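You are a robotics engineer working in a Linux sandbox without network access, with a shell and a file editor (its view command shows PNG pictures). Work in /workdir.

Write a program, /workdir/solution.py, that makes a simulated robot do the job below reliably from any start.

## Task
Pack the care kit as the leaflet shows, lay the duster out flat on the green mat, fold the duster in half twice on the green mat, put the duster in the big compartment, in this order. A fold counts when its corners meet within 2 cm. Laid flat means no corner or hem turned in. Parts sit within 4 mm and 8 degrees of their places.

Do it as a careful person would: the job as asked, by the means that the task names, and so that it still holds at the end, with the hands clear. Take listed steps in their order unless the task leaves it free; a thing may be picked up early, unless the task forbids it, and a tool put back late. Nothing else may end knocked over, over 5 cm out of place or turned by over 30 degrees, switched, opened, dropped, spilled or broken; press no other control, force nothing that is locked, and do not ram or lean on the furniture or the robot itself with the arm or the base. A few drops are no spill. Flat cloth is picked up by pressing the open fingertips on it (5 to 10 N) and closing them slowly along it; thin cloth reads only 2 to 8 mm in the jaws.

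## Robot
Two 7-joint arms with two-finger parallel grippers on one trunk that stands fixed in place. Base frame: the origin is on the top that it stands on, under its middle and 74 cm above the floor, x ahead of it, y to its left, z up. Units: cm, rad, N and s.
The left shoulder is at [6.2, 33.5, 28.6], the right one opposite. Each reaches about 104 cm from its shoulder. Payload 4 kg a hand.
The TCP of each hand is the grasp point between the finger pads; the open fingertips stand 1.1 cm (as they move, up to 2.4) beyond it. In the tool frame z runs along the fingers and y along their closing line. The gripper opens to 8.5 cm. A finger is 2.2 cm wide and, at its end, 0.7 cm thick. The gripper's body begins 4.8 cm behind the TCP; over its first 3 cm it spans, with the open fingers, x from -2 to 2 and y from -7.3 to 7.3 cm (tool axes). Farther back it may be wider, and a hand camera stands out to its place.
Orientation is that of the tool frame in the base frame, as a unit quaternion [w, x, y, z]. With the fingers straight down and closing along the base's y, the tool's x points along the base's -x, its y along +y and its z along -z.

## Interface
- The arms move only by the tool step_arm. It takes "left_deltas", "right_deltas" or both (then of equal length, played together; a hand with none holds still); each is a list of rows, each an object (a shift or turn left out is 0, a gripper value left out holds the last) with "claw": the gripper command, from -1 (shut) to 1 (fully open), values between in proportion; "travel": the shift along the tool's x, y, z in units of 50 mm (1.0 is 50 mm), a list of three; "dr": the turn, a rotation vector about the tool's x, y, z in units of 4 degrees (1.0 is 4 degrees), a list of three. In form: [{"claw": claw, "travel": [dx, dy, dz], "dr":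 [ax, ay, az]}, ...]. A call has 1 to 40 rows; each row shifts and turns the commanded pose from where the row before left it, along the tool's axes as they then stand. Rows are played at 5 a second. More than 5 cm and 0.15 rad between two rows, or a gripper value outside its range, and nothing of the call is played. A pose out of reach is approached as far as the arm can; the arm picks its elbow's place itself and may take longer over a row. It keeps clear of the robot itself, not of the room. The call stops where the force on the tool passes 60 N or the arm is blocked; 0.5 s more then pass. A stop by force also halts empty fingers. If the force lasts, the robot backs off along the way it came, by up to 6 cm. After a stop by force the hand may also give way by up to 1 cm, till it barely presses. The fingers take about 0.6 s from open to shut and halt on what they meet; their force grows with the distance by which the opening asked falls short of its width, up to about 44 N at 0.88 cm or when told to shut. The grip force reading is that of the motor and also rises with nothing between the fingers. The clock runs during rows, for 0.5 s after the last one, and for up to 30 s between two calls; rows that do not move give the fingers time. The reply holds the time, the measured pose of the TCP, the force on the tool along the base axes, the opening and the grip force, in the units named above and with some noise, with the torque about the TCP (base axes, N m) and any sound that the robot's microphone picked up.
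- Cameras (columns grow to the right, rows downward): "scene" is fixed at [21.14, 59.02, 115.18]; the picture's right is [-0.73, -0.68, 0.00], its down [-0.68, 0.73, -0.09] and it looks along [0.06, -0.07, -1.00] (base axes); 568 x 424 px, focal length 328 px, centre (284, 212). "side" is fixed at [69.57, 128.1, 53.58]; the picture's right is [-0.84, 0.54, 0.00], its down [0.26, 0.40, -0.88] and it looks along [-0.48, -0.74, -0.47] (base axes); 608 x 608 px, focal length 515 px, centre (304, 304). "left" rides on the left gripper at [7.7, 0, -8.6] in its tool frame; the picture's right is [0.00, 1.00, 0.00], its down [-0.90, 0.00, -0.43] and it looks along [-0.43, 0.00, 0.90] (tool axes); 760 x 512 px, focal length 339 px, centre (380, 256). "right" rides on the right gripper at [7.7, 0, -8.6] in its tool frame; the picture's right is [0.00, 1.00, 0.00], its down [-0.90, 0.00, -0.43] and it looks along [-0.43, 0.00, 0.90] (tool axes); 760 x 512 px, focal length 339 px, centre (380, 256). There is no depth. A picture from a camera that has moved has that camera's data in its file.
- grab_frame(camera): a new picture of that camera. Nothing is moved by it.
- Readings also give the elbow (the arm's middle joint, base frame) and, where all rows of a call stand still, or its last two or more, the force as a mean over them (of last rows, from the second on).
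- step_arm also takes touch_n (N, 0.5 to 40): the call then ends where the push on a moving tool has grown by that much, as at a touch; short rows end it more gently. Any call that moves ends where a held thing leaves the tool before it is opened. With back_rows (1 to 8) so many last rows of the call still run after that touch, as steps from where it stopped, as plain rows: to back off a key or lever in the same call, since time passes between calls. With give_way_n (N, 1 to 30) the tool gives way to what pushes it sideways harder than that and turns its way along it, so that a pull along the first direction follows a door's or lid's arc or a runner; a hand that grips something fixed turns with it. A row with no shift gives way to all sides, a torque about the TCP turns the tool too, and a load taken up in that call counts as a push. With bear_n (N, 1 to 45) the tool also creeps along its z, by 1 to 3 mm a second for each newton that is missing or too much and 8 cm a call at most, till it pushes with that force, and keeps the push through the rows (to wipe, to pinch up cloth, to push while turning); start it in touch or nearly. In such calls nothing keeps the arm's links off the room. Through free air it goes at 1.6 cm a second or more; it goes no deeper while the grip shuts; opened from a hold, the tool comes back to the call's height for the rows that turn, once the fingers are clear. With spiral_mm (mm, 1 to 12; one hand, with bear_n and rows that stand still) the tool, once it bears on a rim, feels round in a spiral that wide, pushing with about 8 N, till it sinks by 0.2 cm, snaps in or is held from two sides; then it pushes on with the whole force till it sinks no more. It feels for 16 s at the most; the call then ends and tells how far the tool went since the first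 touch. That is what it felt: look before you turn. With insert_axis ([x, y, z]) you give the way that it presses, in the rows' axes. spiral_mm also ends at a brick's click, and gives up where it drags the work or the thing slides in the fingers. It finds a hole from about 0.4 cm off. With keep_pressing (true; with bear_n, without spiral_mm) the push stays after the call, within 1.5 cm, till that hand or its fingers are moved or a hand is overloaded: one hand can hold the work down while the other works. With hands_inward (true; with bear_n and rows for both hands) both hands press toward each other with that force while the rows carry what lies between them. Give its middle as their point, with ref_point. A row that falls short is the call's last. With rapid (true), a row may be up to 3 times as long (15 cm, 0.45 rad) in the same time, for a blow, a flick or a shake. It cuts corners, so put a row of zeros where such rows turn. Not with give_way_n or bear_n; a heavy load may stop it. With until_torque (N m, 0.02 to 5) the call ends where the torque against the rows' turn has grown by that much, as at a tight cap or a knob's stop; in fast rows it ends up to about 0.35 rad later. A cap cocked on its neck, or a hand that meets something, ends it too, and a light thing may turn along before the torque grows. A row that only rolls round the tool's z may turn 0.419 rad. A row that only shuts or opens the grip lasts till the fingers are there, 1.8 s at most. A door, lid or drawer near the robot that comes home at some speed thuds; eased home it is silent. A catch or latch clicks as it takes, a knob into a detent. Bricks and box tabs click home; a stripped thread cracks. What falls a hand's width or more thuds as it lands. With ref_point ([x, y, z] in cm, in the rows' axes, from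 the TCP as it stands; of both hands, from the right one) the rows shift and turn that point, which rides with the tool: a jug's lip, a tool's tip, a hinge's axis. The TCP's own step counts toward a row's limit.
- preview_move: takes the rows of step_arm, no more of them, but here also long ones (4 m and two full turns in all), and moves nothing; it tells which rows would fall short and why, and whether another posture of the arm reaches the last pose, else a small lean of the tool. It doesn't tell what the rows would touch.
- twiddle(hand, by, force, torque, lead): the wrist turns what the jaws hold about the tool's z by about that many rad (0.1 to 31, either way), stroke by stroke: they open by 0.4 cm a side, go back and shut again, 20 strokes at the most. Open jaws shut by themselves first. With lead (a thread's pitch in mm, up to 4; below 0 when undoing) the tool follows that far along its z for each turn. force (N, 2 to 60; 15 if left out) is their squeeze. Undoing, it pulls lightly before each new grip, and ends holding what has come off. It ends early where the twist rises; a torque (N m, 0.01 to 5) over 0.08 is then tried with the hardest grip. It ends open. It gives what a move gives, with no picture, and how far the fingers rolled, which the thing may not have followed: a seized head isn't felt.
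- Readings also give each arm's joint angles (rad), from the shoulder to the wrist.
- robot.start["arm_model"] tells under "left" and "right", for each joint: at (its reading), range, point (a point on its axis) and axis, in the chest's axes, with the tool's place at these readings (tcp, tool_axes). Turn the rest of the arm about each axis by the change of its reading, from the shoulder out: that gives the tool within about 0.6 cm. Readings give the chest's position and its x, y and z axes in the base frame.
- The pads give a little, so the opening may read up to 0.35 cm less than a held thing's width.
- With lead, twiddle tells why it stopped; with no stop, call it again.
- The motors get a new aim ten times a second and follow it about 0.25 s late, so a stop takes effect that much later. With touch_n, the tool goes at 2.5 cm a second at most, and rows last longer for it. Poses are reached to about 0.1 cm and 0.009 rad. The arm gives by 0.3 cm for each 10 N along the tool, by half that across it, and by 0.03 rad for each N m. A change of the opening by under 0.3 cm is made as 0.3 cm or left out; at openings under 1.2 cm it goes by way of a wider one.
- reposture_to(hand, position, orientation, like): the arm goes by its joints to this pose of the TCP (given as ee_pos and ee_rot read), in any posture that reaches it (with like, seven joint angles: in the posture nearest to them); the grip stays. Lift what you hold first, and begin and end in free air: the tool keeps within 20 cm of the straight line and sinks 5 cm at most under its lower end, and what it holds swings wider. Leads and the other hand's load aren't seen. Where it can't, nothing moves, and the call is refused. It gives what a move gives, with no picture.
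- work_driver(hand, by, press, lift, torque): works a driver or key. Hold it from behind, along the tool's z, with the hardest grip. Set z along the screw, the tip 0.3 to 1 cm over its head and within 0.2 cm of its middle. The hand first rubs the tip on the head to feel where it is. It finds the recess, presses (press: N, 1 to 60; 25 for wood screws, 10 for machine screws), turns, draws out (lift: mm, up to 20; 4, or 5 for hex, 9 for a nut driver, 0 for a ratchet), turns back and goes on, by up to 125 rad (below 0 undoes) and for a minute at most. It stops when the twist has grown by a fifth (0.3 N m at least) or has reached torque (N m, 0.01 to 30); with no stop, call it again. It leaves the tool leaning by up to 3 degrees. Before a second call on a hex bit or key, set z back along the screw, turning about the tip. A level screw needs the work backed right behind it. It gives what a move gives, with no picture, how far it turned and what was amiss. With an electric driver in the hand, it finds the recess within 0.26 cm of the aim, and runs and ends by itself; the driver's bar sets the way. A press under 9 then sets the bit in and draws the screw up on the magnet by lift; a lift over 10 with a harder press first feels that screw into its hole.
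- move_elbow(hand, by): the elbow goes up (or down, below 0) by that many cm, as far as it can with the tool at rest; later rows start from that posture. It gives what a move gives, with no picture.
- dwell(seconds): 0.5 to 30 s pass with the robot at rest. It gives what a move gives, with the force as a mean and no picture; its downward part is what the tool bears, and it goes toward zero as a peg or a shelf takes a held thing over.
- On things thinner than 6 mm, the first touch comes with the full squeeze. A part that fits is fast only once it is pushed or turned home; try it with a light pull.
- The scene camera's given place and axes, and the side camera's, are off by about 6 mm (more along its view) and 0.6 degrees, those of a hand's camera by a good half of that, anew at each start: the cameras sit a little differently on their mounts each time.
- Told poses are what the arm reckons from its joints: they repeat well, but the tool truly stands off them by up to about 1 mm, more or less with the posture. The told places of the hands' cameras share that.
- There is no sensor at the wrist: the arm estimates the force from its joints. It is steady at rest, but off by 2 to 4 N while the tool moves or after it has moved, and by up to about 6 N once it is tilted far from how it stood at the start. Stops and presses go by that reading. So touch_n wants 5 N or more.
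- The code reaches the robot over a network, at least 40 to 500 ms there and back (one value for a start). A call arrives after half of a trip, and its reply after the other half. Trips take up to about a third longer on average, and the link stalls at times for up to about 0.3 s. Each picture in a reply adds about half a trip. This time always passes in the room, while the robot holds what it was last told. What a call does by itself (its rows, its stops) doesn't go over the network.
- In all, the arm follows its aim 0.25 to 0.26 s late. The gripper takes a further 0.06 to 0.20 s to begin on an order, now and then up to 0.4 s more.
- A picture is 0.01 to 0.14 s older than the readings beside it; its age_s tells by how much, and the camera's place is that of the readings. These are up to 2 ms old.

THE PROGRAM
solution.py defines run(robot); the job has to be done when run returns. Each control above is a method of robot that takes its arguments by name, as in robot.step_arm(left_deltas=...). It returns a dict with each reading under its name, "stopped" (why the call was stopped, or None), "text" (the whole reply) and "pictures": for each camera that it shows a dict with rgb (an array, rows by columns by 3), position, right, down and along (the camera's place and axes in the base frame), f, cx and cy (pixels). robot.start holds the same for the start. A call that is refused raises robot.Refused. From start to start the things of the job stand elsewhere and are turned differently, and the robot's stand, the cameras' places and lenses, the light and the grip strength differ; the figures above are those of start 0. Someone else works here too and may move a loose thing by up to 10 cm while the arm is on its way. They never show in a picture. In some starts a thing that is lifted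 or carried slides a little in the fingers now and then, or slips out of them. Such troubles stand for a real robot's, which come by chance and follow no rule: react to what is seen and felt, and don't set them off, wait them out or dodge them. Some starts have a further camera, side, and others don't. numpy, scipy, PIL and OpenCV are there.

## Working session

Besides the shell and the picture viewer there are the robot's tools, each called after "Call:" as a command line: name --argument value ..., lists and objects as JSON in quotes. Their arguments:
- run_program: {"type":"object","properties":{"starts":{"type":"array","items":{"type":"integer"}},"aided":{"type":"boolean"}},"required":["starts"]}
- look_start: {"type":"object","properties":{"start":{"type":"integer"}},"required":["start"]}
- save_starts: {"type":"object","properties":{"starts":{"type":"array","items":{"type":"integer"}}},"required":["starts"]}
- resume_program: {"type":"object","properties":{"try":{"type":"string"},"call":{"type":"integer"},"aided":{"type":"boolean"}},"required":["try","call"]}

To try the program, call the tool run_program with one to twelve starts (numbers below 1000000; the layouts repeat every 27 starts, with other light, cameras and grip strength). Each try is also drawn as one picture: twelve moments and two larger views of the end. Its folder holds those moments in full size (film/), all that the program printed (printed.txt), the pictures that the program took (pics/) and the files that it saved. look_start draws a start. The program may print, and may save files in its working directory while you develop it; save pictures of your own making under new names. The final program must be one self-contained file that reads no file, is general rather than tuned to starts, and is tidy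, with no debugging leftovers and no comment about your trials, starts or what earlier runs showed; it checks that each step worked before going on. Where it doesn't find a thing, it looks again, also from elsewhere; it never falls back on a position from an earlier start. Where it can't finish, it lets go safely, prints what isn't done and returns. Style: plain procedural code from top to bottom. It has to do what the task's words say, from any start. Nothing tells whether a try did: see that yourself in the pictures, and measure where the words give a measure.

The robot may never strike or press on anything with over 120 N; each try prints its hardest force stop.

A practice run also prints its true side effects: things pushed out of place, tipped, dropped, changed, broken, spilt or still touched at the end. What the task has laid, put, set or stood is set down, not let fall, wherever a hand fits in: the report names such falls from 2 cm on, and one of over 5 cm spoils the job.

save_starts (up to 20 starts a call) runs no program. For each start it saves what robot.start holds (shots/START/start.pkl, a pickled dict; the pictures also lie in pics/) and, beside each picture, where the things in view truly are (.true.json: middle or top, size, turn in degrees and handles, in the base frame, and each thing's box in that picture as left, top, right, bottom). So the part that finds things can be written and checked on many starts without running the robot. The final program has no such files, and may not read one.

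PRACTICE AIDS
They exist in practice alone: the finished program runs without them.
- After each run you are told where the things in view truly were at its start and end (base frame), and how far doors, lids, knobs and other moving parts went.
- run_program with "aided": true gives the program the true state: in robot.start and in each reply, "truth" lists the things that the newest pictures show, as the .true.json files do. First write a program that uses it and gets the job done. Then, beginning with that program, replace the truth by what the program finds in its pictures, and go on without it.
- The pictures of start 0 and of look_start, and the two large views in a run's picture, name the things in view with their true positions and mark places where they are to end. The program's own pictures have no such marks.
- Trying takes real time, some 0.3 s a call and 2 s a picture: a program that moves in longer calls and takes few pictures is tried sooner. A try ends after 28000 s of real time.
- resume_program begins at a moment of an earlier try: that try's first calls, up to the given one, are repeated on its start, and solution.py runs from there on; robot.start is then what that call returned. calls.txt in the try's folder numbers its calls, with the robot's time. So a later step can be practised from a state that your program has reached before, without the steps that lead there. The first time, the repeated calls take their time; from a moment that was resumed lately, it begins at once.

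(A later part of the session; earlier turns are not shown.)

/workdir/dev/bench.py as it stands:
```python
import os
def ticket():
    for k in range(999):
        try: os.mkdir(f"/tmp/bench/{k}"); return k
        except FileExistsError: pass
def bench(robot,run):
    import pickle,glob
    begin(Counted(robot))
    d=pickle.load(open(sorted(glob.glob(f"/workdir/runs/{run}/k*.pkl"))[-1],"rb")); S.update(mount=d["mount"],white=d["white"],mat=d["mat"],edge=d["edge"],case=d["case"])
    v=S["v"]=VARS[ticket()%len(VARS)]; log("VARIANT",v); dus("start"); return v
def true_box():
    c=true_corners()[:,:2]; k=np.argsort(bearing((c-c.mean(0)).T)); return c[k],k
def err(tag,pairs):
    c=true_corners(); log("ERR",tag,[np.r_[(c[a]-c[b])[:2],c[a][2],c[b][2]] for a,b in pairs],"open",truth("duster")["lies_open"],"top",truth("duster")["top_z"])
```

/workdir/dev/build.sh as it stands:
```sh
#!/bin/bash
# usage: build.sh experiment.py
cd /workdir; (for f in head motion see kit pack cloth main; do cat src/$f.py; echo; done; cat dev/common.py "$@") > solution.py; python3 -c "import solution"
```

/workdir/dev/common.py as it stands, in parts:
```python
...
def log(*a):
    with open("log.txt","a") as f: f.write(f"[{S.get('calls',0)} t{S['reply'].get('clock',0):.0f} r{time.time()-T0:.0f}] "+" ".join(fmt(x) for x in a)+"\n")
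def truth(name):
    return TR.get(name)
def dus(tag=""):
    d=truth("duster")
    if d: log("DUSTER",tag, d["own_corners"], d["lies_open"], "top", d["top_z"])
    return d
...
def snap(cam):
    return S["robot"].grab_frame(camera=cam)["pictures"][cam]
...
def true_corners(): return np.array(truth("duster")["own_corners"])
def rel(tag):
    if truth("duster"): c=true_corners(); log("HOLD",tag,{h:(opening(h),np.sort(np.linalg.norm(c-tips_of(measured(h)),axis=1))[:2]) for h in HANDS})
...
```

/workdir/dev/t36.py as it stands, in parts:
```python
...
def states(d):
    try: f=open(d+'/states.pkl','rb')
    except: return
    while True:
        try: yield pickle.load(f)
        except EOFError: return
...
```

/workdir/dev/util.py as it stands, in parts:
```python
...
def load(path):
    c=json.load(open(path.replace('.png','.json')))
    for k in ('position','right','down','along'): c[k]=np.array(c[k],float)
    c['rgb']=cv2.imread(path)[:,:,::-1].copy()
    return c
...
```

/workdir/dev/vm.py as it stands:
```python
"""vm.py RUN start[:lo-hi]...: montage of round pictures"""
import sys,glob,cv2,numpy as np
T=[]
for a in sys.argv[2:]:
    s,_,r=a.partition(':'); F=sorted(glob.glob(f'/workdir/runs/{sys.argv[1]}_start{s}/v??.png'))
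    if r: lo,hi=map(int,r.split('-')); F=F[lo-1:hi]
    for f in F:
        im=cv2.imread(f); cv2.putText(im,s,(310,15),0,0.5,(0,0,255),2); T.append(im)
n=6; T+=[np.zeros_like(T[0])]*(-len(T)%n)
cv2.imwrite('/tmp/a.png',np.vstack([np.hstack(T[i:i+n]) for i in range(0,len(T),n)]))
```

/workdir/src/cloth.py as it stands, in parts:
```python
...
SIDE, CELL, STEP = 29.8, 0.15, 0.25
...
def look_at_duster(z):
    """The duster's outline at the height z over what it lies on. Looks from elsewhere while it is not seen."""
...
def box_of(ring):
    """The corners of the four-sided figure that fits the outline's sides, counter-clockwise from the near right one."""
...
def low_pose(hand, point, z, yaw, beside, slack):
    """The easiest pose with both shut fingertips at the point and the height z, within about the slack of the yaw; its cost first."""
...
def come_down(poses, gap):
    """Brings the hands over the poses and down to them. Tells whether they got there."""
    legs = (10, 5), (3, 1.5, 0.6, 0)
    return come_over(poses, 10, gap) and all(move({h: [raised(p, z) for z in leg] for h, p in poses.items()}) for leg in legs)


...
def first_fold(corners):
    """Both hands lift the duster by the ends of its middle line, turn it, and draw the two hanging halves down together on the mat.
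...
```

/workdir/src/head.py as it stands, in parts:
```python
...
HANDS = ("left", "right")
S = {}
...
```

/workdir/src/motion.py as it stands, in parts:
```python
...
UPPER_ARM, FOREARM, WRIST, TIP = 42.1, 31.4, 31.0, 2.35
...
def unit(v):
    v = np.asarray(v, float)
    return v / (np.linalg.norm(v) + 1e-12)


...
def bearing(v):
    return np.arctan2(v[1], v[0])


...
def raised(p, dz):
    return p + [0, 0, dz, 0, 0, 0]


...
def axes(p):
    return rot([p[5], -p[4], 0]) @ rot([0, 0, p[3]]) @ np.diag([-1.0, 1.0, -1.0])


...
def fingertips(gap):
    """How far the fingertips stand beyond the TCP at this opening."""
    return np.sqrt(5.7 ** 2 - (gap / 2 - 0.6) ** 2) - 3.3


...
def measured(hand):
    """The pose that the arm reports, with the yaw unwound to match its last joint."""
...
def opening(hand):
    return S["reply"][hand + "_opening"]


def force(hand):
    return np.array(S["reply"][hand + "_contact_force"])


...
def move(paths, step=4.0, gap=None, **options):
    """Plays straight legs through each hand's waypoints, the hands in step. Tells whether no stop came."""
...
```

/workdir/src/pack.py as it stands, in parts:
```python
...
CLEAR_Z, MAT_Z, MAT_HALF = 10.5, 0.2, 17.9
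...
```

```bash
cd /workdir && python3 dev/folds.py 065 069 070 071 072 2>&1 | cut -c1-230
```

```text
/workdir/dev/folds.py:9: SyntaxWarning: invalid escape sequence '\d'
  if re.search('ROUND \d+ fold1',l):
065_start108  16 fold1 call [187 flat [11.5 40.7 40.  10.9] [27.5 27.7 56.4 54.2] z [1.1 0.5 0.3 0.3]
    near-far L -0.0 R -0.3 pinch  {left: [0.24 6.70 0.23], right: [0.24 6.20 0.22]}  {left: [0.24 [13.14 13.36]], right: [0.24 [12.97 13.18]]}
    result L(near-far) [-0.6  0.2 -0.2] R [-0.7 -0.2 -1.1] nearL [17.9 42.5  0.3] nearR [46.9 42.  -1.5]
065_start109  10 fold1 call [132 flat [11.4 40.6 40.  10.4] [25.5 26.6 55.8 54.7] z [0.3 0.1 0.1 0.3]
    near-far L -0.3 R -0.3 pinch  {left: [0.24 7.60 0.26], right: [0.24 6.30 0.22]}  {left: [0.24 [10.95 11.95]], right: [0.24 [12.96 13.21]]}
    result L(near-far) [ 1.1 -1.5 -0.9] R [ 0.3 -0.6 -0.2] nearL [13.7 42.5  0.3] nearR [42.2 42.6 -0.5]
065_start115  13 fold1 call [204 flat [11.  40.6 39.7 10.9] [21.2 20.6 49.1 49.4] z [0.3 0.3 0.3 0.6]
    near-far L -0.5 R 0.2 pinch  {left: [0.83 7.30 0.19], right: [0.64 7.80 0.23]}  {left: [0.24 [11.63 12.68]], right: [0.24 [12.25 13.29]]}
    result L(near-far) [-2.9 -4.2  0. ] R [-1.7 -1.9  0.9] nearL [17.3 33.4  0.3] nearR [46.3 34.  -0.6]
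065_start121  24 fold1 call [300 flat [11.9 40.  40.7 11.3] [24.8 26.  54.3 53.9] z [0.3 1.8 1.  0.3]
    near-far L 0.6 R 0.6 pinch  {left: [0.25 7.30 0.22], right: [0.25 6.90 0.21]}  {left: [0.25 [13.01 13.34]], right: [0.25 [12.19 13.12]]}
    result L(near-far) [ 0.7  0.  -0.6] R [-0.3 -0.2 -3.6] nearL [19.2 42.3  0.9] nearR [47.1 41.7 -2.8]
065_start128  10 fold1 call [133 flat [11.4 40.7 40.6 11.1] [26.1 26.3 55.4 55.4] z [0.5 0.3 0.5 0.7]
    near-far L 0.2 R -0.4 pinch  {left: [0.23 6.10 0.22], right: [0.23 6.00 0.19]}  {left: [0.23 [13.16 13.17]], right: [0.23 [13.03 13.10]]}
    result L(near-far) [-0.1  0.2 -0.3] R [-0.4 -0.1  0. ] nearL [18.5 42.5  0.3] nearR [46.  42.2 -2.5]
069_start136  5 fold1 call [202 flat [10.8 40.2 40.2 11.1] [26.1 25.1 53.6 55.3] z [0.8 0.1 1.2 0.4]
    near-far L 0.5 R -0.2 pinch  {left: [0.22 7.20 0.20], right: [0.22 6.70 0.21]}  {left: [0.22 [12.68 13.24]], right: [0.22 [13.01 13.19]]}
    result L(near-far) [-1.  -0.5 -0.4] R [-1.  -0.2  0.3] nearL [14.8 42.   0.3] nearR [40.7 42.2 -3.7]
069_start136  17 fold1 call [409 flat [11.1 40.5 38.7 11. ] [26.4 27.9 56.7 55.6] z [0.3 0.7 0.1 1.6]
    near-far L -1.3 R -0.5 pinch  {left: [0.22 6.00 0.24], right: [0.22 7.20 0.20]}  {left: [0.22 [10.43 11.56]], right: [0.22 [13.09 13.19]]}
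    result L(near-far) [-1.8  1.8 -0.1] R [-2.5 -0.9 -0.9] nearL [15.7 39.9  0.3] nearR [40.6 41.  -3.9]
069_start136  23 fold1 call [497 flat [12.7 40.  40.9 11.9] [27.3 25.4 54.5 55.6] z [ 0.3  1.1 -0.2  1.2]
    near-far L 0.0 R -1.8 pinch  {left: [0.22 6.70 0.20], right: [0.22 6.30 0.21]}  {left: [0.22 [12.93 13.19]], right: [0.22 [11.38 12.72]]}
    result L(near-far) [-0.5 -0.3 -0.6] R [-1.6 -1.9  0.6] nearL [15.5 42.1  0.3] nearR [41.3 39.7 -3.1]
069_start143  14 fold1 call [328 flat [10.9 40.4 39.5 10.6] [26.  26.8 56.2 55.3] z [0.7 0.3 0.3 1.4]
    near-far L -0.8 R -0.0 pinch  {left: [0.24 8.10 0.15], right: [0.24 6.80 0.21]}  {left: [0.24 [12.54 13.19]], right: [0.24 [13.15 13.22]]}
    result L(near-far) [-0.5 -0.2  0. ] R [-0.3  0.1  0. ] nearL [18.  41.9  0.3] nearR [47.3 42.3 -1.1]
069_start143  22 fold1 call [454 flat [12.1 41.5 40.3 10.6] [26.  26.7 55.5 55.2] z [1.1 0.3 0.7 0.3]
    near-far L 0.1 R -0.9 pinch  {left: [0.65 7.20 0.16], right: [0.77 6.80 0.42]}  {left: [0.24 [13.16 13.24]], right: [0.29 [11.26 13.66]]}
    result L(near-far) [ 0.3  0.1 -0.1] R [-1.9 -2.8 -2.5] nearL [18.7 42.5  0.6] nearR [45.5 40.7 -2.6]
069_start147  23 fold1 call [412 flat [12.8 41.7 41.  11.5] [28.8 30.4 59.3 58.1] z [0.9 1.  0.6 0.5]
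    near-far L 0.2 R -0.5 pinch  {left: [0.23 6.80 0.21], right: [0.23 6.50 0.23]}  {left: [0.23 [13.02 13.23]], right: [0.23 [12.83 13.06]]}
    result L(near-far) [ 0.7  0.2 -0.4] R [-2.1 -1.2 -1.5] nearL [15.6 47.2  0.4] nearR [40.9 46.4 -3. ]
069_start155  5 fold1 call [202 flat [11.9 41.2 41.6 11.9] [25.7 26.5 55.1 55.1] z [0.5 0.2 0.4 0.5]
    near-far L 0.1 R 0.0 pinch  {left: [0.22 6.60 0.21], right: [0.22 6.20 0.22]}  {left: [0.22 [13.23 13.46]], right: [0.22 [13.11 13.14]]}
    result L(near-far) [ 0.3  0.1 -0.1] R [ 0.2  0.2 -0.8] nearL [18.1 42.3  0.3] nearR [47.  42.2 -1.7]
070_start136  3 fold1 call [42 flat [11.1 40.5 39.5 10.1] [26.3 27.6 57.2 54.9] z [0.3 0.1 0.1 0.8]
    near-far L -0.2 R -0.3 pinch  {left: [0.22 6.70 0.22], right: [0.22 7.10 0.21]}  {left: [0.22 [12.96 13.28]], right: [0.18 [13.04 13.21]]}
    result L(near-far) [ 1.1  0.  -0.1] R [ 0.5 -0.4 -1. ] nearL [13.9 42.3  0.9] nearR [42.  41.9 -2.3]
071_start163  10 fold1 call [128 flat [11.4 40.5 40.  11.7] [25.7 26.6 55.8 53.7] z [0.3 0.  0.2 1.2]
    near-far L -0.6 R 0.0 pinch  {left: [0.24 6.50 0.21], right: [0.59 8.10 0.25]}  {left: [0.24 [11.97 13.08]], right: [0.24 [12.93 13.07]]}
    result L(near-far) [ 2.  -1.1 -0.3] R [ 0.5 -0.1 -1. ] nearL [15.  41.   0.3] nearR [42.4 42.1 -2.1]
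071_start164  6 fold1 call [89 flat [12.7 41.1 39.8 10.4] [30.2 30.  58.9 58.5] z [0.9 0.2 0.1 0.7]
    near-far L -0.2 R -1.1 pinch  {left: [0.24 8.80 0.26], right: [0.24 6.70 0.19]}  {left: [0.24 [13.15 13.21]], right: [0.24 [11.94 13.21]]}
    result L(near-far) [-0.9 -0.2 -0.1] R [-1.9 -1.   0.3] nearL [13.2 47.1  0.3] nearR [40.8 46.2 -1.5]
071_start173  18 fold1 call [243 flat [11.2 40.7 41.1 11.5] [25.9 26.7 55.4 55.4] z [0.3 0.3 0.4 0.3]
    near-far L -0.1 R 0.0 pinch  {left: [0.26 7.30 0.19], right: [0.26 6.80 0.13]}  {left: [0.26 [13.20 13.26]], right: [0.26 [12.94 13.18]]}
    result L(near-far) [ 0.4  0.  -0.2] R [ 1.3  0.1 -0.4] nearL [18.1 42.1  0.4] nearR [47.8 42.1 -0.7]
071_start178  21 fold1 call [280 flat [11.2 40.6 39.9 10.6] [26.5 26.4 55.6 55.6] z [0.8 0.3 0.9 0.3]
    near-far L 0.3 R -0.6 pinch  {left: [0.25 6.10 0.19], right: [0.25 6.20 0.23]}  {left: [0.25 [13.01 13.23]], right: [0.25 [12.98 13.32]]}
    result L(near-far) [-0.3  0.1 -0.6] R [-0.7 -0.4 -0.4] nearL [18.  42.5  0.4] nearR [46.9 41.9 -1.2]
071_start181  7 fold1 call [99 flat [11.3 40.9 40.3 10.7] [26.1 27.  56.2 55.6] z [0.6 0.5 0.3 0.3]
    near-far L 0.5 R 0.5 pinch  {left: [0.23 6.60 0.21], right: [0.23 8.00 0.20]}  {left: [0.23 [13.10 13.23]], right: [0.23 [13.10 13.30]]}
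    result L(near-far) [-0.2 -0.1 -0.1] R [-1.1  0.1 -1.6] nearL [18.4 42.2  0.3] nearR [46.6 42.2 -2.4]
071_start185  19 fold1 call [266 flat [10.6 39.4 40.5 11. ] [26.  25.7 54.5 55.4] z [0.3 0.3 0.5 0.3]
    near-far L -0.1 R 0.8 pinch  {left: [0.24 8.40 0.19], right: [0.84 7.90 0.22]}  {left: [0.24 [13.18 13.27]], right: [0.21 [11.22 13.51]]}
    result L(near-far) [-1.1  0.1 -0.4] R [-0.2  3.8  0.3] nearL [17.3 42.4  0.3] nearR [46.8 44.2 -0.5]
072_start190  5 fold1 call [214 flat [ 9.8 38.7 40.9 11.4] [25.8 23.2 52.  55.1] z [0.7 0.3 0.1 0.3]
    near-far L 0.3 R -0.9 pinch  {left: [0.24 6.10 0.22], right: [0.51 7.20 0.22]}  {left: [0.24 [13.08 13.39]], right: [0.24 [12.74 13.13]]}
    result L(near-far) [-1.2 -1.   0. ] R [-1.2 -0.1 -0.5] nearL [12.7 41.6  0.3] nearR [41.7 42.4 -1.4]
072_start190  10 fold1 call [290 flat [10.9 38.7 38.8  9.1] [25.6 26.3 55.  54.3] z [2.1 0.9 0.1 0.3]
    near-far L 0.1 R -1.3 pinch  {left: [0.27 8.10 0.22], right: [0.31 7.40 0.22]}  {left: [0.24 [12.03 13.26]], right: [0.27 [10.39 12.65]]}
    result L(near-far) [2.  1.4 0.4] R [-0.5 -1.8 -4.3] nearL [14.8 42.8  0.7] nearR [41.5 40.4 -3.3]
072_start196  16 fold1 call [370 flat [11.8 41.6 40.  10.9] [20.7 21.5 51.1 49.9] z [0.3 0.2 0.3 0.3]
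    near-far L -0.3 R 0.1 pinch  {left: [0.24 7.20 0.20], right: [0.24 6.90 0.22]}  {left: [0.24 [11.70 13.10]], right: [0.24 [13.18 13.22]]}
    result L(near-far) [-1.4 -6.2  0.2] R [-1.7 -0.5  0.4] nearL [15.6 29.1  0.5] nearR [44.2 36.9  0.2]
```

```bash
cd /workdir && cp solution.py dev/solution_072.py && cat > solution.py <<'E'
import time
def run(robot):
    print("begin", time.time())
    for _ in range(3):
        robot.dwell(seconds=5)
    print("end", time.time())
E
```

```text
(no output)
```

Call:
resume_program --try "072_start196" --call 1 --aided true

```text
start 196: the program ran to its end; ended at 21 s after 3 calls; force stops 0; side effects: none; picture: runs/073_start196/film.png
truly, at the start (base frame, cm): string wax stick middle [19.3, 90.3, 3.2], turned -130.0 degrees; cleaner bottle middle [3.8, 83.5, 4.3], turned 11.0 degrees; lemon oil bottle middle [13.9, 89.2, 3.8], turned 61.0 degrees; pick tin middle [18.0, 82.9, 1.5], turned -179.0 degrees; steel slide middle [43.8, 76.6, 2.8], turned -18.0 degrees; fret eraser middle [24.4, 81.5, 1.4], turned 139.0 degrees; string winder middle [38.0, 88.0, 1.1], turned 66.0 degrees; duster middle [26.1, 9.9, 2.3], its own corners [[17.6, 5.2, 0.8], [20.7, 10.3, 0.1], [28.3, 19.4, 0.1], [27.3, 2.5, 0.1]], 20% lying open; green mat top [22.7, 38.0, 0.2], turned 90.0 degrees; big compartment top [30.2, 67.5, 0.6], turned 90.0 degrees; leaflet middle [-10.9, 62.1, 13.3], turned 88.0 degrees; care case middle [23.7, 67.5, 1.3], turned 90.0 degrees; folded teal t-shirt middle [25.0, -17.5, 3.1], turned 91.0 degrees; folded teal t-shirt middle [24.7, -17.9, 1.0], turned 89.0 degrees
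truly, at the end (base frame, cm): string wax stick middle [19.3, 90.3, 3.2], turned -130.0 degrees; cleaner bottle middle [3.8, 83.5, 4.3], turned 11.0 degrees; lemon oil bottle middle [13.9, 89.2, 3.8], turned 61.0 degrees; pick tin middle [18.0, 82.9, 1.5], turned -179.0 degrees; steel slide middle [43.8, 76.6, 2.8], turned -18.0 degrees; fret eraser middle [24.4, 81.5, 1.4], turned 139.0 degrees; string winder middle [38.0, 88.0, 1.1], turned 66.0 degrees; duster middle [26.1, 9.9, 2.3], its own corners [[17.6, 5.2, 0.8], [20.7, 10.3, 0.1], [28.3, 19.4, 0.1], [27.3, 2.5, 0.1]], 20% lying open; green mat top [22.7, 38.0, 0.2], turned 90.0 degrees; big compartment top [30.2, 67.5, 0.6], turned 90.0 degrees; folded teal t-shirt middle [25.0, -17.5, 3.1], turned 91.0 degrees; folded teal t-shirt middle [24.7, -17.9, 1.0], turned 89.0 degrees; leaflet middle [-10.9, 62.1, 13.3], turned 88.0 degrees; care case middle [23.7, 67.5, 1.3], turned 90.0 degrees
begin 1798186954.3936286
end 1798186968.3815272
```

Call:
resume_program --try "072_start190" --call 1 --aided true

```text
start 190: the program ran to its end; ended at 20 s after 3 calls; force stops 0; side effects: none; picture: runs/074_start190/film.png
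truly, at the start (base frame, cm): string wax stick middle [11.3, 97.1, 3.2], turned -39.0 degrees; cleaner bottle middle [-5.5, 83.9, 4.3], turned -74.0 degrees; lemon oil bottle middle [32.3, 96.5, 3.8], turned -24.0 degrees; pick tin middle [5.5, 87.5, 1.5], turned -25.0 degrees; steel slide middle [12.1, 92.8, 2.8], turned -87.0 degrees; fret eraser middle [20.6, 97.4, 1.4], turned 137.0 degrees; string winder middle [20.3, 88.8, 1.1], turned -173.0 degrees; duster middle [20.9, 14.8, 2.3], its own corners [[12.5, 11.1, 0.6], [16.4, 16.3, 0.1], [24.0, 23.3, 0.1], [21.7, 5.9, 0.1]], 21% lying open; green mat top [17.7, 43.0, 0.2], turned 90.0 degrees; big compartment top [25.2, 72.5, 0.6], turned 90.0 degrees; folded teal t-shirt middle [20.0, -12.5, 3.1], turned 91.0 degrees; folded teal t-shirt middle [19.7, -12.9, 1.0], turned 89.0 degrees; care case middle [18.7, 72.5, 1.3], turned 90.0 degrees
truly, at the end (base frame, cm): string wax stick middle [11.3, 97.1, 3.2], turned -39.0 degrees; cleaner bottle middle [-5.5, 83.9, 4.3], turned -74.0 degrees; lemon oil bottle middle [32.3, 96.5, 3.8], turned -24.0 degrees; pick tin middle [5.5, 87.5, 1.5], turned -25.0 degrees; steel slide middle [12.1, 92.8, 2.8], turned -87.0 degrees; fret eraser middle [20.6, 97.4, 1.4], turned 137.0 degrees; string winder middle [20.3, 88.8, 1.1], turned -173.0 degrees; duster middle [20.9, 14.8, 2.3], its own corners [[12.5, 11.1, 0.6], [16.4, 16.3, 0.1], [24.0, 23.3, 0.1], [21.7, 5.9, 0.1]], 21% lying open; green mat top [17.7, 43.0, 0.2], turned 90.0 degrees; big compartment top [25.2, 72.5, 0.6], turned 90.0 degrees; folded teal t-shirt middle [20.0, -12.5, 3.1], turned 91.0 degrees; folded teal t-shirt middle [19.7, -12.9, 1.0], turned 89.0 degrees; care case middle [18.7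, 72.5, 1.3], turned 90.0 degrees
begin 1798187008.5640657
end 1798187022.7970538
```

```bash
cd /workdir && for d in 065_start109 065_start115 071_start163 071_start164 071_start185; do grep "fold1" runs/$d/log.txt | head -1; done; ls runs/065_start109/pics | grep -c side;  ls runs/071_start163/pics | grep -c side; ls runs/071_start164/pics | grep -c side; python3 dev/vm.py 065 109:10-11 115:13-14; cp /tmp/a.png /tmp/b.png;  python3 dev/vm.py 071 163:10-11 164:6-7 185:19-20 173:18-19 181:7-8 178:21-22; python3 -c "
import cv2,numpy as np
a=cv2.imread('/tmp/a.png');b=cv2.imread('/tmp/b.png');w=max(a.shape[1],b.shape[1])
f=lambda x:np.pad(x,((0,0),(0,w-x.shape[1]),(0,0)))
cv2.imwrite('/tmp/a.png',np.vstack([f(b),f(a)]))"
```

```text
[132 t366 r945] ROUND 10 fold1
[204 t468 r963] ROUND 13 fold1
[128 t366 r1021] ROUND 10 fold1
[89 t218 r561] ROUND 6 fold1
[266 t659 r1718] ROUND 19 fold1
2
2
2
```

View /tmp/a.png

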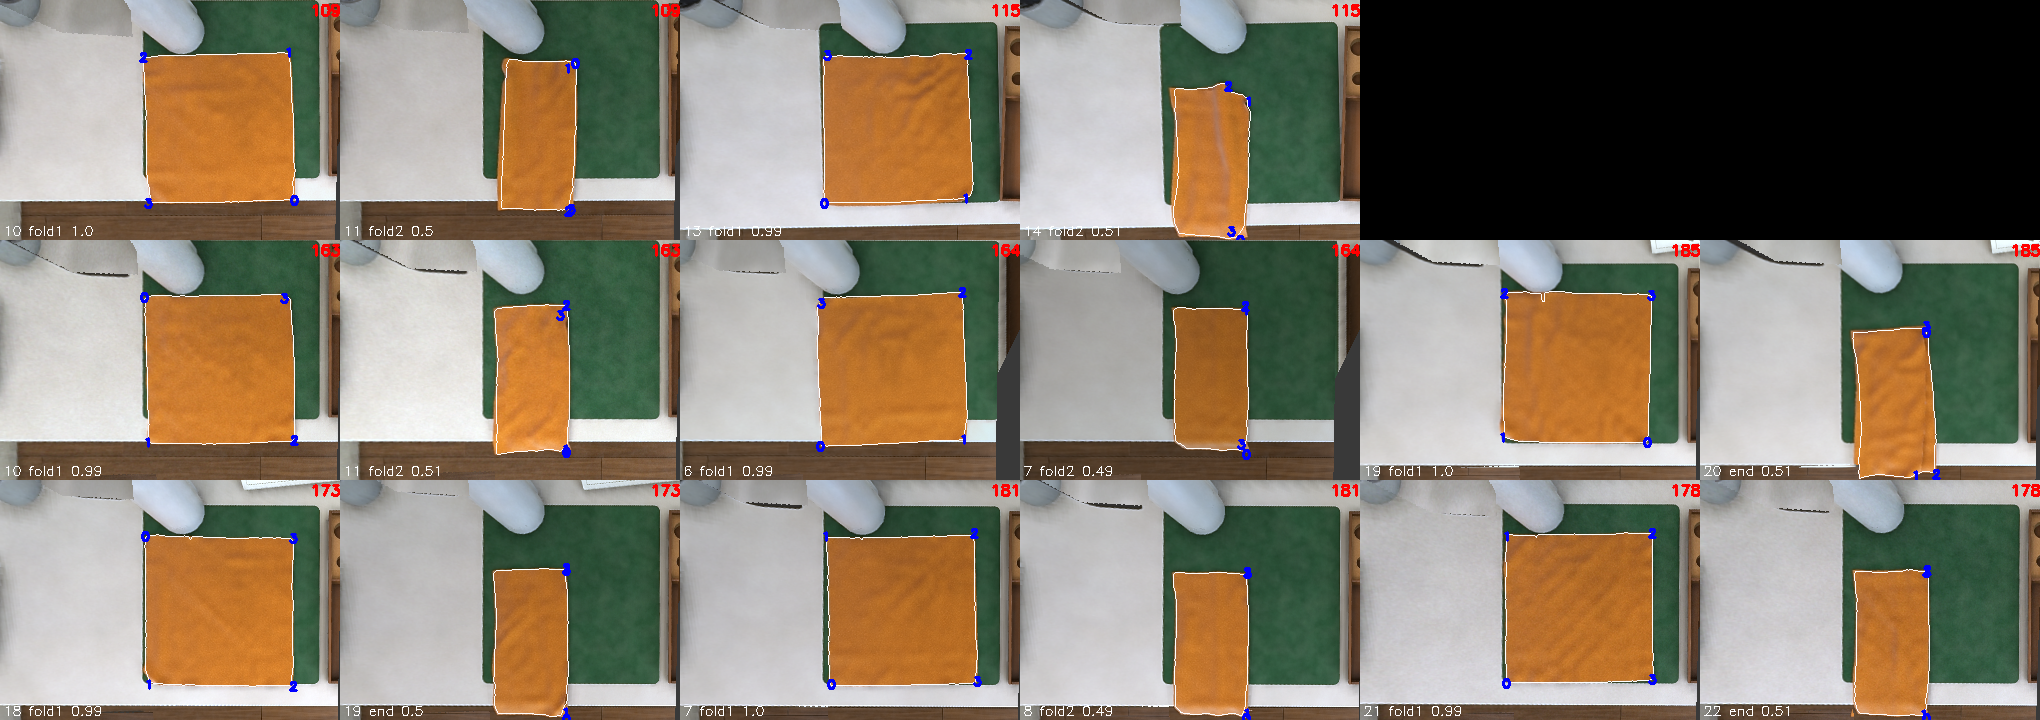

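```bash
cd /workdir && rm -rf /tmp/bench; mkdir -p /tmp/bench && cat > dev/e32.py <<'E'
VARS=[{}]
def shots(tag):
    for cam in ("left","right","side"):
        try: cv2.imwrite(f"s_{tag}_{cam}.png",snap(cam)["rgb"][:,:,::-1])
        except Exception as e: pass
    dus(tag); rel(tag)
def run(robot):
    bench(robot,"065_start109")
    S.update(parts={},packed=[],missed=[],limit=1e9)
    ring=look_at_duster(0.4) if 0 else None
    corners,_=true_box()
    real_move=move; n=[0]
    def spy(paths,*a,**k):
        r=real_move(paths,*a,**k)
        if len(paths)==2:
            n[0]+=1
            if n[0] in (2,3,4,5): shots(str(n[0]))
        return r
    globals()["move"]=spy
    import pickle
    st=[]
    with open("/workdir/runs/065_start109/states.pkl","rb") as f:
        try:
            while 1: st.append(pickle.load(f))
        except EOFError: pass
    first_fold(box_of([s for s in st if s["name"]=="fold1"][0]["ring"]))
    dus("end")
E
dev/build.sh dev/bench.py dev/e32.py; ls runs/065_start109/k*.pkl | tail -1; python3 -c "
import pickle,glob
d=pickle.load(open(sorted(glob.glob('runs/065_start109/k*.pkl'))[-1],'rb')); print(d.keys(), d['mat'], d['edge'], d['case'])"; sed -n 130,134p runs/065_start109/calls.txt | cut -c1-150
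```

```text
runs/065_start109/k037.pkl
dict_keys(['position', 'right', 'down', 'along', 'f', 'cx', 'cy', 'age_s', 'png', 'hand', 'tool', 'gap', 'truth', 'mount', 'white', 'case', 'parts', 'by', 'inside', 'mat', 'edge']) [17.725 42.96 ] 40.3 [[ 9.99999926e-01 -3.84554924e-04  0.00000000e+00  1.85974389e+01]
 [ 3.84554924e-04  9.99999926e-01  0.00000000e+00  7.23803851e+01]
 [ 0.00000000e+00  0.00000000e+00  1.00000000e+00  0.00000000e+00]
 [ 0.00000000e+00  0.00000000e+00  0.00000000e+00  1.00000000e+00]]
130 361.8 s grab_frame
131 366.5 s step_arm
132 366.9 s grab_frame
133 371.5 s step_arm
134 375.1 s step_arm
```

Call:
resume_program --try "065_start109" --call 132 --aided true

```text
start 109: the program ran to its end; ended at 416 s after 23 calls; force stops 0; side effects: none; picture: runs/075_start109/film.png
truly, at the start (base frame, cm): string wax stick middle [11.3, 97.1, 3.2], turned -39.0 degrees; cleaner bottle middle [-5.5, 83.9, 4.3], turned -74.0 degrees; lemon oil bottle middle [32.3, 96.5, 3.8], turned -24.0 degrees; pick tin middle [5.5, 87.5, 1.5], turned -25.0 degrees; steel slide middle [12.1, 92.8, 2.8], turned -87.0 degrees; fret eraser middle [20.6, 97.4, 1.4], turned 137.0 degrees; string winder middle [20.3, 88.8, 1.1], turned -173.0 degrees; duster middle [20.9, 14.8, 2.3], its own corners [[12.5, 11.1, 0.6], [16.4, 16.3, 0.1], [24.0, 23.3, 0.1], [21.7, 5.9, 0.1]], 21% lying open; green mat top [17.7, 43.0, 0.2], turned 90.0 degrees; big compartment top [25.2, 72.5, 0.6], turned 90.0 degrees; folded teal t-shirt middle [20.0, -12.5, 3.1], turned 91.0 degrees; folded teal t-shirt middle [19.7, -12.9, 1.0], turned 89.0 degrees; care case middle [18.7, 72.5, 1.3], turned 90.0 degrees
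truly, at the end (base frame, cm): string wax stick middle [11.3, 97.1, 3.2], turned -39.0 degrees; cleaner bottle middle [-5.5, 83.9, 4.3], turned -74.0 degrees; lemon oil bottle middle [32.3, 96.5, 3.8], turned -24.0 degrees; pick tin middle [5.5, 87.5, 1.5], turned -25.0 degrees; steel slide middle [12.1, 92.8, 2.8], turned -87.0 degrees; fret eraser middle [20.6, 97.4, 1.4], turned 137.0 degrees; string winder middle [20.3, 88.8, 1.1], turned -173.0 degrees; duster middle [27.1, 34.5, 0.4], its own corners [[11.6, 40.2, 0.3], [12.6, 40.3, 0.3], [41.9, 42.1, -0.4], [40.9, 42.0, 0.1]], 52% lying open; green mat top [17.7, 43.0, 0.2], turned 90.0 degrees; big compartment top [25.2, 72.5, 0.6], turned 90.0 degrees; folded teal t-shirt middle [20.0, -12.5, 3.1], turned 91.0 degrees; folded teal t-shirt middle [19.7, -12.9, 1.0], turned 89.0 degrees; leaflet middle [-12.1, 58.0, 13.3], turned 88.0 degrees
```

```bash
cd /workdir; grep -E "DUSTER|HOLD|pinched" runs/075_start109/log.txt | cut -c1-200; ls runs/075_start109; python3 - <<'E'
import cv2,numpy as np,glob
rows=[]
for t in "2345":
    ims=[]
    for c in ("left","right"):
        im=cv2.imread(f"runs/075_start109/s_{t}_{c}.png"); ims.append(cv2.resize(im,(570,384)))
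    im=cv2.imread(f"runs/075_start109/s_{t}_side.png")
    if im is not None: ims.append(cv2.resize(im[170:400,170:470],(500,384)))
    rows.append(np.hstack(ims))
cv2.imwrite("/tmp/a.png",np.vstack(rows))
E
```

```text
[0 t367 r1207] DUSTER start [[40.00 55.80 0.10] [10.40 54.70 0.30] [11.40 25.50 0.30] [40.60 26.60 0.10]] 1.00 top 0.90
[8 t384 r1236] DUSTER 2 [[40.00 55.80 0.10] [10.40 54.70 0.30] [11.40 25.50 0.30] [40.60 26.60 0.10]] 1.00 top 0.90
[8 t384 r1236] HOLD 2 {left: [5.04 [14.65 15.07]], right: [4.99 [14.39 14.96]]}
[12 t394 r1269] DUSTER 3 [[36.10 57.10 0.30] [12.30 55.20 0.30] [12.90 25.80 0.30] [39.10 27.70 0.10]] 0.87 top 1.70
[12 t394 r1269] HOLD 3 {left: [0.24 [11.32 12.93]], right: [0.24 [13.00 13.34]]}
[12 t394 r1269] pinched {left: [0.24 7.40 0.24], right: [0.24 7.00 0.18]}
[16 t398 r1284] DUSTER 4 [[36.30 56.90 0.30] [12.40 55.20 0.30] [12.90 25.80 0.30] [38.50 27.50 0.10]] 0.86 top 3.90
[16 t398 r1284] HOLD 4 {left: [0.24 [11.85 12.94]], right: [0.24 [12.97 13.11]]}
[16 t398 r1284] HOLD lifted {left: [0.24 [11.85 12.94]], right: [0.24 [12.97 13.11]]}
[20 t408 r1342] DUSTER 5 [[11.70 40.30 0.30] [12.60 40.30 0.30] [42.00 42.20 -0.40] [41.00 42.00 0.10]] 0.47 top 2.80
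[20 t408 r1342] HOLD 5 {left: [0.24 [11.27 11.47]], right: [0.24 [13.04 13.30]]}
[20 t408 r1342] DUSTER laid [[11.70 40.30 0.30] [12.60 40.30 0.30] [42.00 42.20 -0.40] [41.00 42.00 0.10]] 0.47 top 2.80
[23 t416 r1364] DUSTER end [[11.60 40.20 0.30] [12.60 40.30 0.30] [41.90 42.10 -0.40] [40.90 42.00 0.10]] 0.52 top 2.20
calls.txt
film
film.png
log.txt
pics
printed.txt
s_2_left.png
s_2_right.png
s_2_side.png
s_3_left.png
s_3_right.png
s_3_side.png
s_4_left.png
s_4_right.png
s_4_side.png
s_5_left.png
s_5_right.png
s_5_side.png
solution.py
trace.pkl
```

View /tmp/a.png

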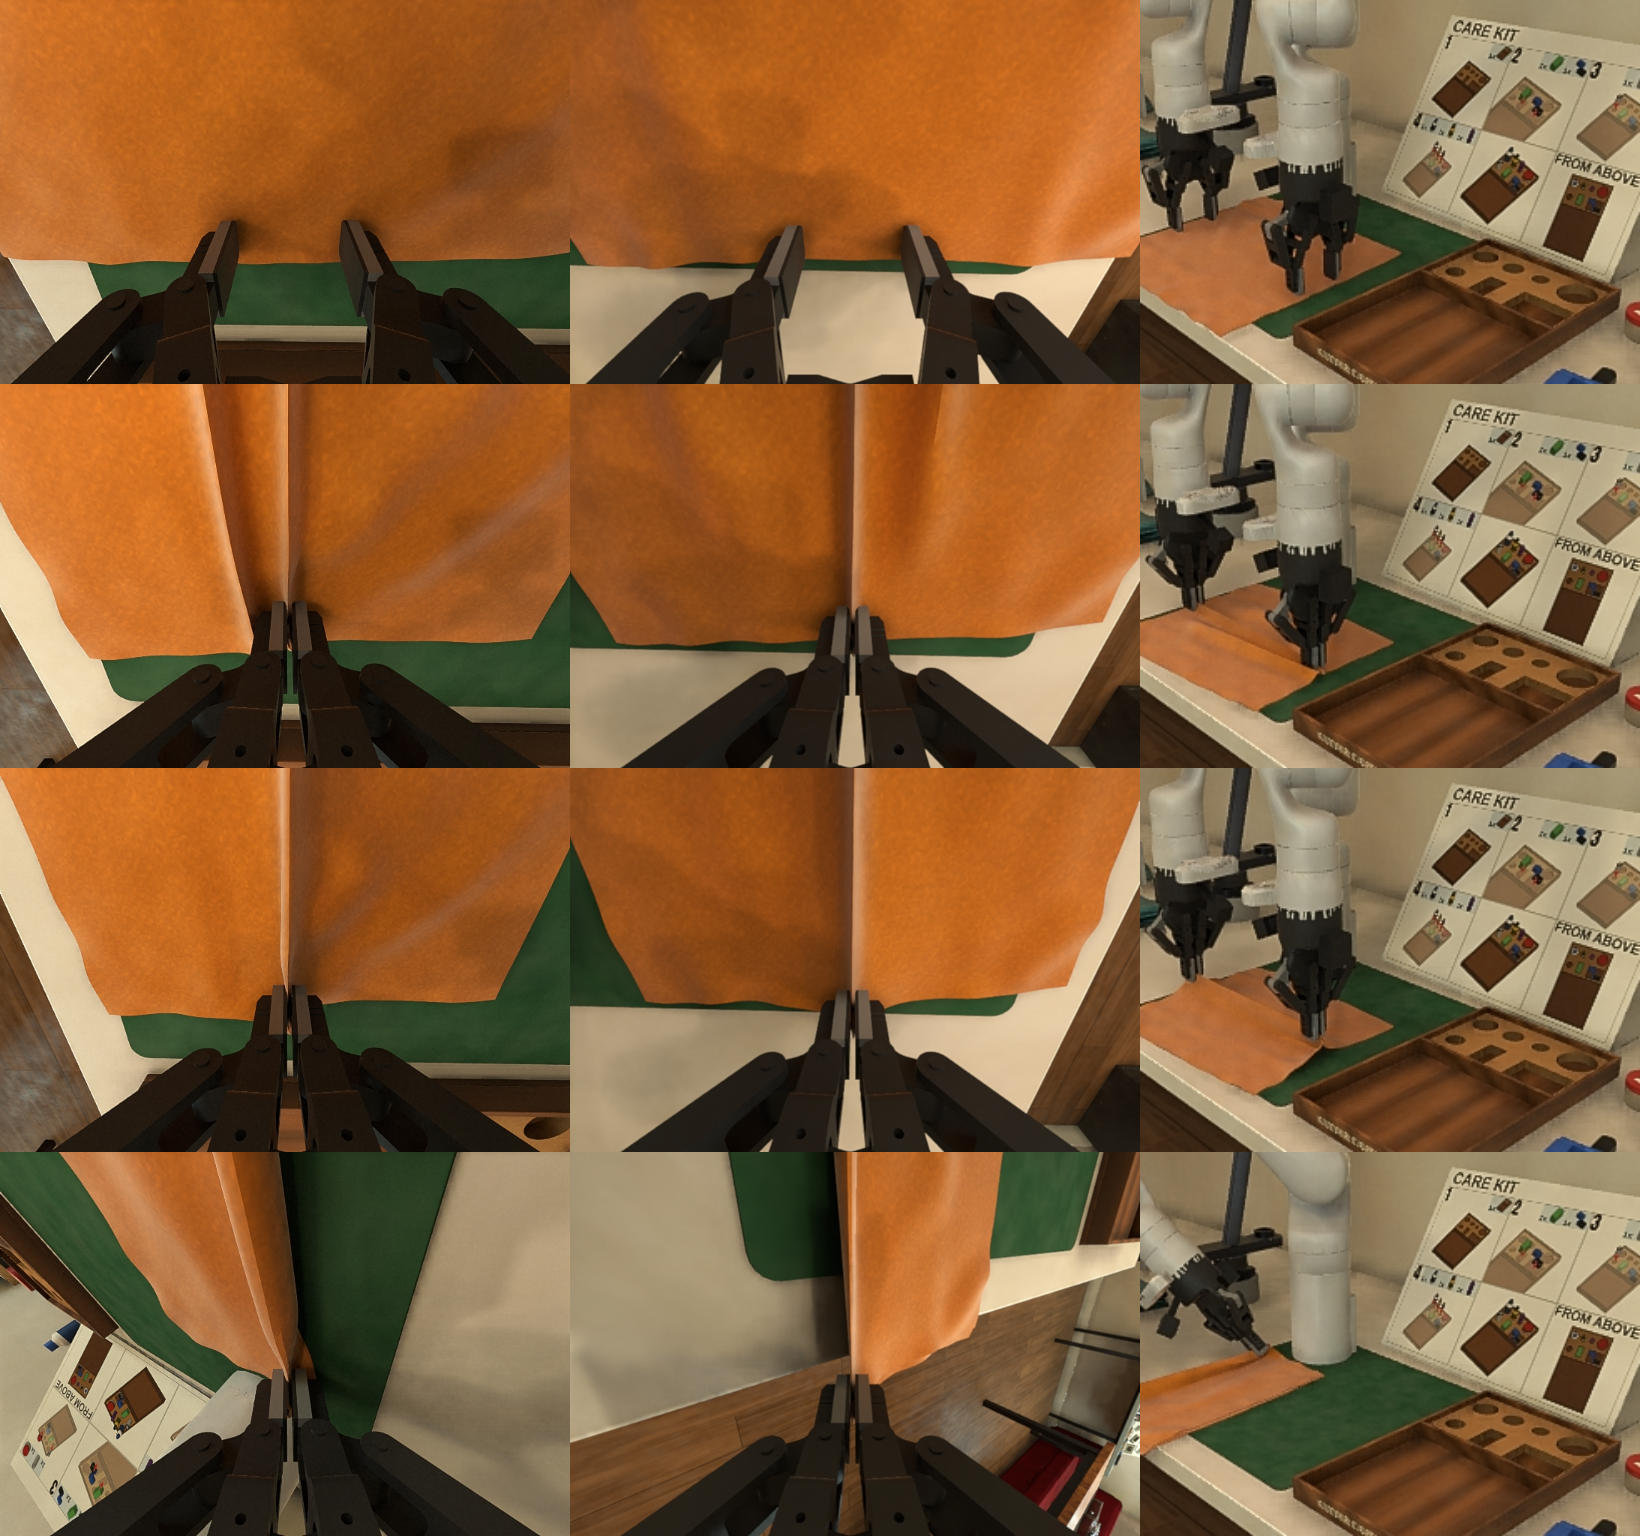

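```bash
cd /workdir && rm -rf /tmp/bench; mkdir -p /tmp/bench && cat > dev/e33.py <<'E'
VARS=[dict(kind="steps",gap=5,n=7),dict(kind="one",gap=5,n=7,rows=15),dict(kind="one",gap=3.5,n=7,rows=7),dict(kind="one",gap=5,n=4.5,rows=7)]
def ring_of(run,name):
    import pickle
    st=[]
    with open(f"/workdir/runs/{run}/states.pkl","rb") as f:
        try:
            while 1: st.append(pickle.load(f))
        except EOFError: pass
    return [s for s in st if s["name"]==name][0]["ring"]
def run(robot):
    v=bench(robot,"065_start109")
    S.update(parts={},packed=[],missed=[],limit=1e9)
    corners=box_of(ring_of("065_start109","fold1")); c0=true_corners()
    right, left = [far + unit(near - far) * (SIDE + np.linalg.norm(near - far)) / 4 for near, far in (corners[:2], corners[:1:-1])]
    way, gap = unit(left - right), v["gap"]
    poses = {"left": low_pose("left", left - 1.4 * way, MAT_Z, bearing(-way) - np.pi, S["aim"]["right"], 0)[1]}
    poses["right"] = low_pose("right", right + 1.4 * way, MAT_Z, bearing(-way), poses["left"], 0)[1]
    gaps = gap * np.r_[1, np.linspace(1, 0, v.get("rows",7)), 0, 0]
    paths = {h: [p + np.r_[(TIP - fingertips(g)) * axes(p)[:, 2], 0, 0, 0] for g in gaps] for h, p in poses.items()}
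    come_down({h: raised(path[0], 0.2) for h, path in paths.items()}, gap)
    rep=lambda t:log("D",t,{h:(opening(h),force(h),measured(h)[2]-poses[h][2]) for h in HANDS},(true_corners()-c0),truth("duster")["top_z"])
    if v["kind"]=="steps":
        for k in range(1,len(gaps)-1):
            move({h:p[k:k+1] for h,p in paths.items()},gap=gaps[k],bear_n=v["n"]); rep(k)
    else:
        move(paths, gap=gaps, bear_n=v["n"]); rep("all")
    rel("pinched")
    for cam in ("left","right"): cv2.imwrite(f"s_{cam}.png",snap(cam)["rgb"][:,:,::-1])
E
dev/build.sh dev/bench.py dev/e33.py
```

```text
(no output)
```

Call:
resume_program --try "065_start109" --call 132 --aided true

```text
start 109: the program ran to its end; ended at 397 s after 15 calls; force stops 0; side effects: orange duster is still touched; picture: runs/076_start109/film.png
truly, at the start (base frame, cm): string wax stick middle [11.3, 97.1, 3.2], turned -39.0 degrees; cleaner bottle middle [-5.5, 83.9, 4.3], turned -74.0 degrees; lemon oil bottle middle [32.3, 96.5, 3.8], turned -24.0 degrees; pick tin middle [5.5, 87.5, 1.5], turned -25.0 degrees; steel slide middle [12.1, 92.8, 2.8], turned -87.0 degrees; fret eraser middle [20.6, 97.4, 1.4], turned 137.0 degrees; string winder middle [20.3, 88.8, 1.1], turned -173.0 degrees; duster middle [20.9, 14.8, 2.3], its own corners [[12.5, 11.1, 0.6], [16.4, 16.3, 0.1], [24.0, 23.3, 0.1], [21.7, 5.9, 0.1]], 21% lying open; green mat top [17.7, 43.0, 0.2], turned 90.0 degrees; big compartment top [25.2, 72.5, 0.6], turned 90.0 degrees; folded teal t-shirt middle [20.0, -12.5, 3.1], turned 91.0 degrees; folded teal t-shirt middle [19.7, -12.9, 1.0], turned 89.0 degrees; care case middle [18.7, 72.5, 1.3], turned 90.0 degrees
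truly, at the end (base frame, cm): string wax stick middle [11.3, 97.1, 3.2], turned -39.0 degrees; cleaner bottle middle [-5.5, 83.9, 4.3], turned -74.0 degrees; lemon oil bottle middle [32.3, 96.5, 3.8], turned -24.0 degrees; pick tin middle [5.5, 87.5, 1.5], turned -25.0 degrees; steel slide middle [12.1, 92.8, 2.8], turned -87.0 degrees; fret eraser middle [20.6, 97.4, 1.4], turned 137.0 degrees; string winder middle [20.3, 88.8, 1.1], turned -173.0 degrees; duster middle [25.4, 41.3, 0.5], its own corners [[36.4, 56.9, 0.3], [14.0, 55.4, 0.3], [12.8, 26.0, 0.3], [38.9, 27.6, 0.1]], 85% lying open; green mat top [17.7, 43.0, 0.2], turned 90.0 degrees; big compartment top [25.2, 72.5, 0.6], turned 90.0 degrees; care case middle [18.7, 72.5, 1.3], turned 90.0 degrees; leaflet middle [-12.1, 58.0, 13.3], turned 88.0 degrees; folded teal t-shirt middle [20.0, -12.5, 3.1], turned 91.0 degrees; folded teal t-shirt middle [19.7, -12.9, 1.0], turned 89.0 degrees
```

Call:
resume_program --try "065_start109" --call 132 --aided true

```text
start 109: the program ran to its end; ended at 395 s after 8 calls; force stops 0; side effects: orange duster is still touched; picture: runs/077_start109/film.png
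truly, at the start (base frame, cm): string wax stick middle [11.3, 97.1, 3.2], turned -39.0 degrees; cleaner bottle middle [-5.5, 83.9, 4.3], turned -74.0 degrees; lemon oil bottle middle [32.3, 96.5, 3.8], turned -24.0 degrees; pick tin middle [5.5, 87.5, 1.5], turned -25.0 degrees; steel slide middle [12.1, 92.8, 2.8], turned -87.0 degrees; fret eraser middle [20.6, 97.4, 1.4], turned 137.0 degrees; string winder middle [20.3, 88.8, 1.1], turned -173.0 degrees; duster middle [20.9, 14.8, 2.3], its own corners [[12.5, 11.1, 0.6], [16.4, 16.3, 0.1], [24.0, 23.3, 0.1], [21.7, 5.9, 0.1]], 21% lying open; green mat top [17.7, 43.0, 0.2], turned 90.0 degrees; big compartment top [25.2, 72.5, 0.6], turned 90.0 degrees; folded teal t-shirt middle [20.0, -12.5, 3.1], turned 91.0 degrees; folded teal t-shirt middle [19.7, -12.9, 1.0], turned 89.0 degrees; care case middle [18.7, 72.5, 1.3], turned 90.0 degrees
truly, at the end (base frame, cm): string wax stick middle [11.3, 97.1, 3.2], turned -39.0 degrees; cleaner bottle middle [-5.5, 83.9, 4.3], turned -74.0 degrees; lemon oil bottle middle [32.3, 96.5, 3.8], turned -24.0 degrees; pick tin middle [5.5, 87.5, 1.5], turned -25.0 degrees; steel slide middle [12.1, 92.8, 2.8], turned -87.0 degrees; fret eraser middle [20.6, 97.4, 1.4], turned 137.0 degrees; string winder middle [20.3, 88.8, 1.1], turned -173.0 degrees; duster middle [25.1, 41.3, 0.5], its own corners [[36.1, 57.1, 0.3], [12.4, 55.2, 0.3], [12.8, 25.7, 0.3], [38.9, 27.7, 0.1]], 87% lying open; green mat top [17.7, 43.0, 0.2], turned 90.0 degrees; big compartment top [25.2, 72.5, 0.6], turned 90.0 degrees; care case middle [18.7, 72.5, 1.3], turned 90.0 degrees; leaflet middle [-12.1, 58.0, 13.3], turned 88.0 degrees; folded teal t-shirt middle [20.0, -12.5, 3.1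], turned 91.0 degrees; folded teal t-shirt middle [19.7, -12.9, 1.0], turned 89.0 degrees
```

Call:
resume_program --try "065_start109" --call 132 --aided true

```text
start 109: the program ran to its end; ended at 391 s after 8 calls; force stops 0; side effects: orange duster is still touched; picture: runs/078_start109/film.png
truly, at the start (base frame, cm): string wax stick middle [11.3, 97.1, 3.2], turned -39.0 degrees; cleaner bottle middle [-5.5, 83.9, 4.3], turned -74.0 degrees; lemon oil bottle middle [32.3, 96.5, 3.8], turned -24.0 degrees; pick tin middle [5.5, 87.5, 1.5], turned -25.0 degrees; steel slide middle [12.1, 92.8, 2.8], turned -87.0 degrees; fret eraser middle [20.6, 97.4, 1.4], turned 137.0 degrees; string winder middle [20.3, 88.8, 1.1], turned -173.0 degrees; duster middle [20.9, 14.8, 2.3], its own corners [[12.5, 11.1, 0.6], [16.4, 16.3, 0.1], [24.0, 23.3, 0.1], [21.7, 5.9, 0.1]], 21% lying open; green mat top [17.7, 43.0, 0.2], turned 90.0 degrees; big compartment top [25.2, 72.5, 0.6], turned 90.0 degrees; folded teal t-shirt middle [20.0, -12.5, 3.1], turned 91.0 degrees; folded teal t-shirt middle [19.7, -12.9, 1.0], turned 89.0 degrees; care case middle [18.7, 72.5, 1.3], turned 90.0 degrees
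truly, at the end (base frame, cm): string wax stick middle [11.3, 97.1, 3.2], turned -39.0 degrees; cleaner bottle middle [-5.5, 83.9, 4.3], turned -74.0 degrees; lemon oil bottle middle [32.3, 96.5, 3.8], turned -24.0 degrees; pick tin middle [5.5, 87.5, 1.5], turned -25.0 degrees; steel slide middle [12.1, 92.8, 2.8], turned -87.0 degrees; fret eraser middle [20.6, 97.4, 1.4], turned 137.0 degrees; string winder middle [20.3, 88.8, 1.1], turned -173.0 degrees; duster middle [25.5, 41.0, 0.4], its own corners [[38.5, 56.1, 0.1], [12.0, 55.2, 0.3], [12.7, 25.7, 0.3], [39.1, 26.7, 0.1]], 91% lying open; green mat top [17.7, 43.0, 0.2], turned 90.0 degrees; big compartment top [25.2, 72.5, 0.6], turned 90.0 degrees; care case middle [18.7, 72.5, 1.3], turned 90.0 degrees; leaflet middle [-12.1, 58.0, 13.3], turned 88.0 degrees; folded teal t-shirt middle [20.0, -12.5, 3.1], turned 91.0 degrees; folded teal t-shirt middle [19.7, -12.9, 1.0], turned 89.0 degrees
```

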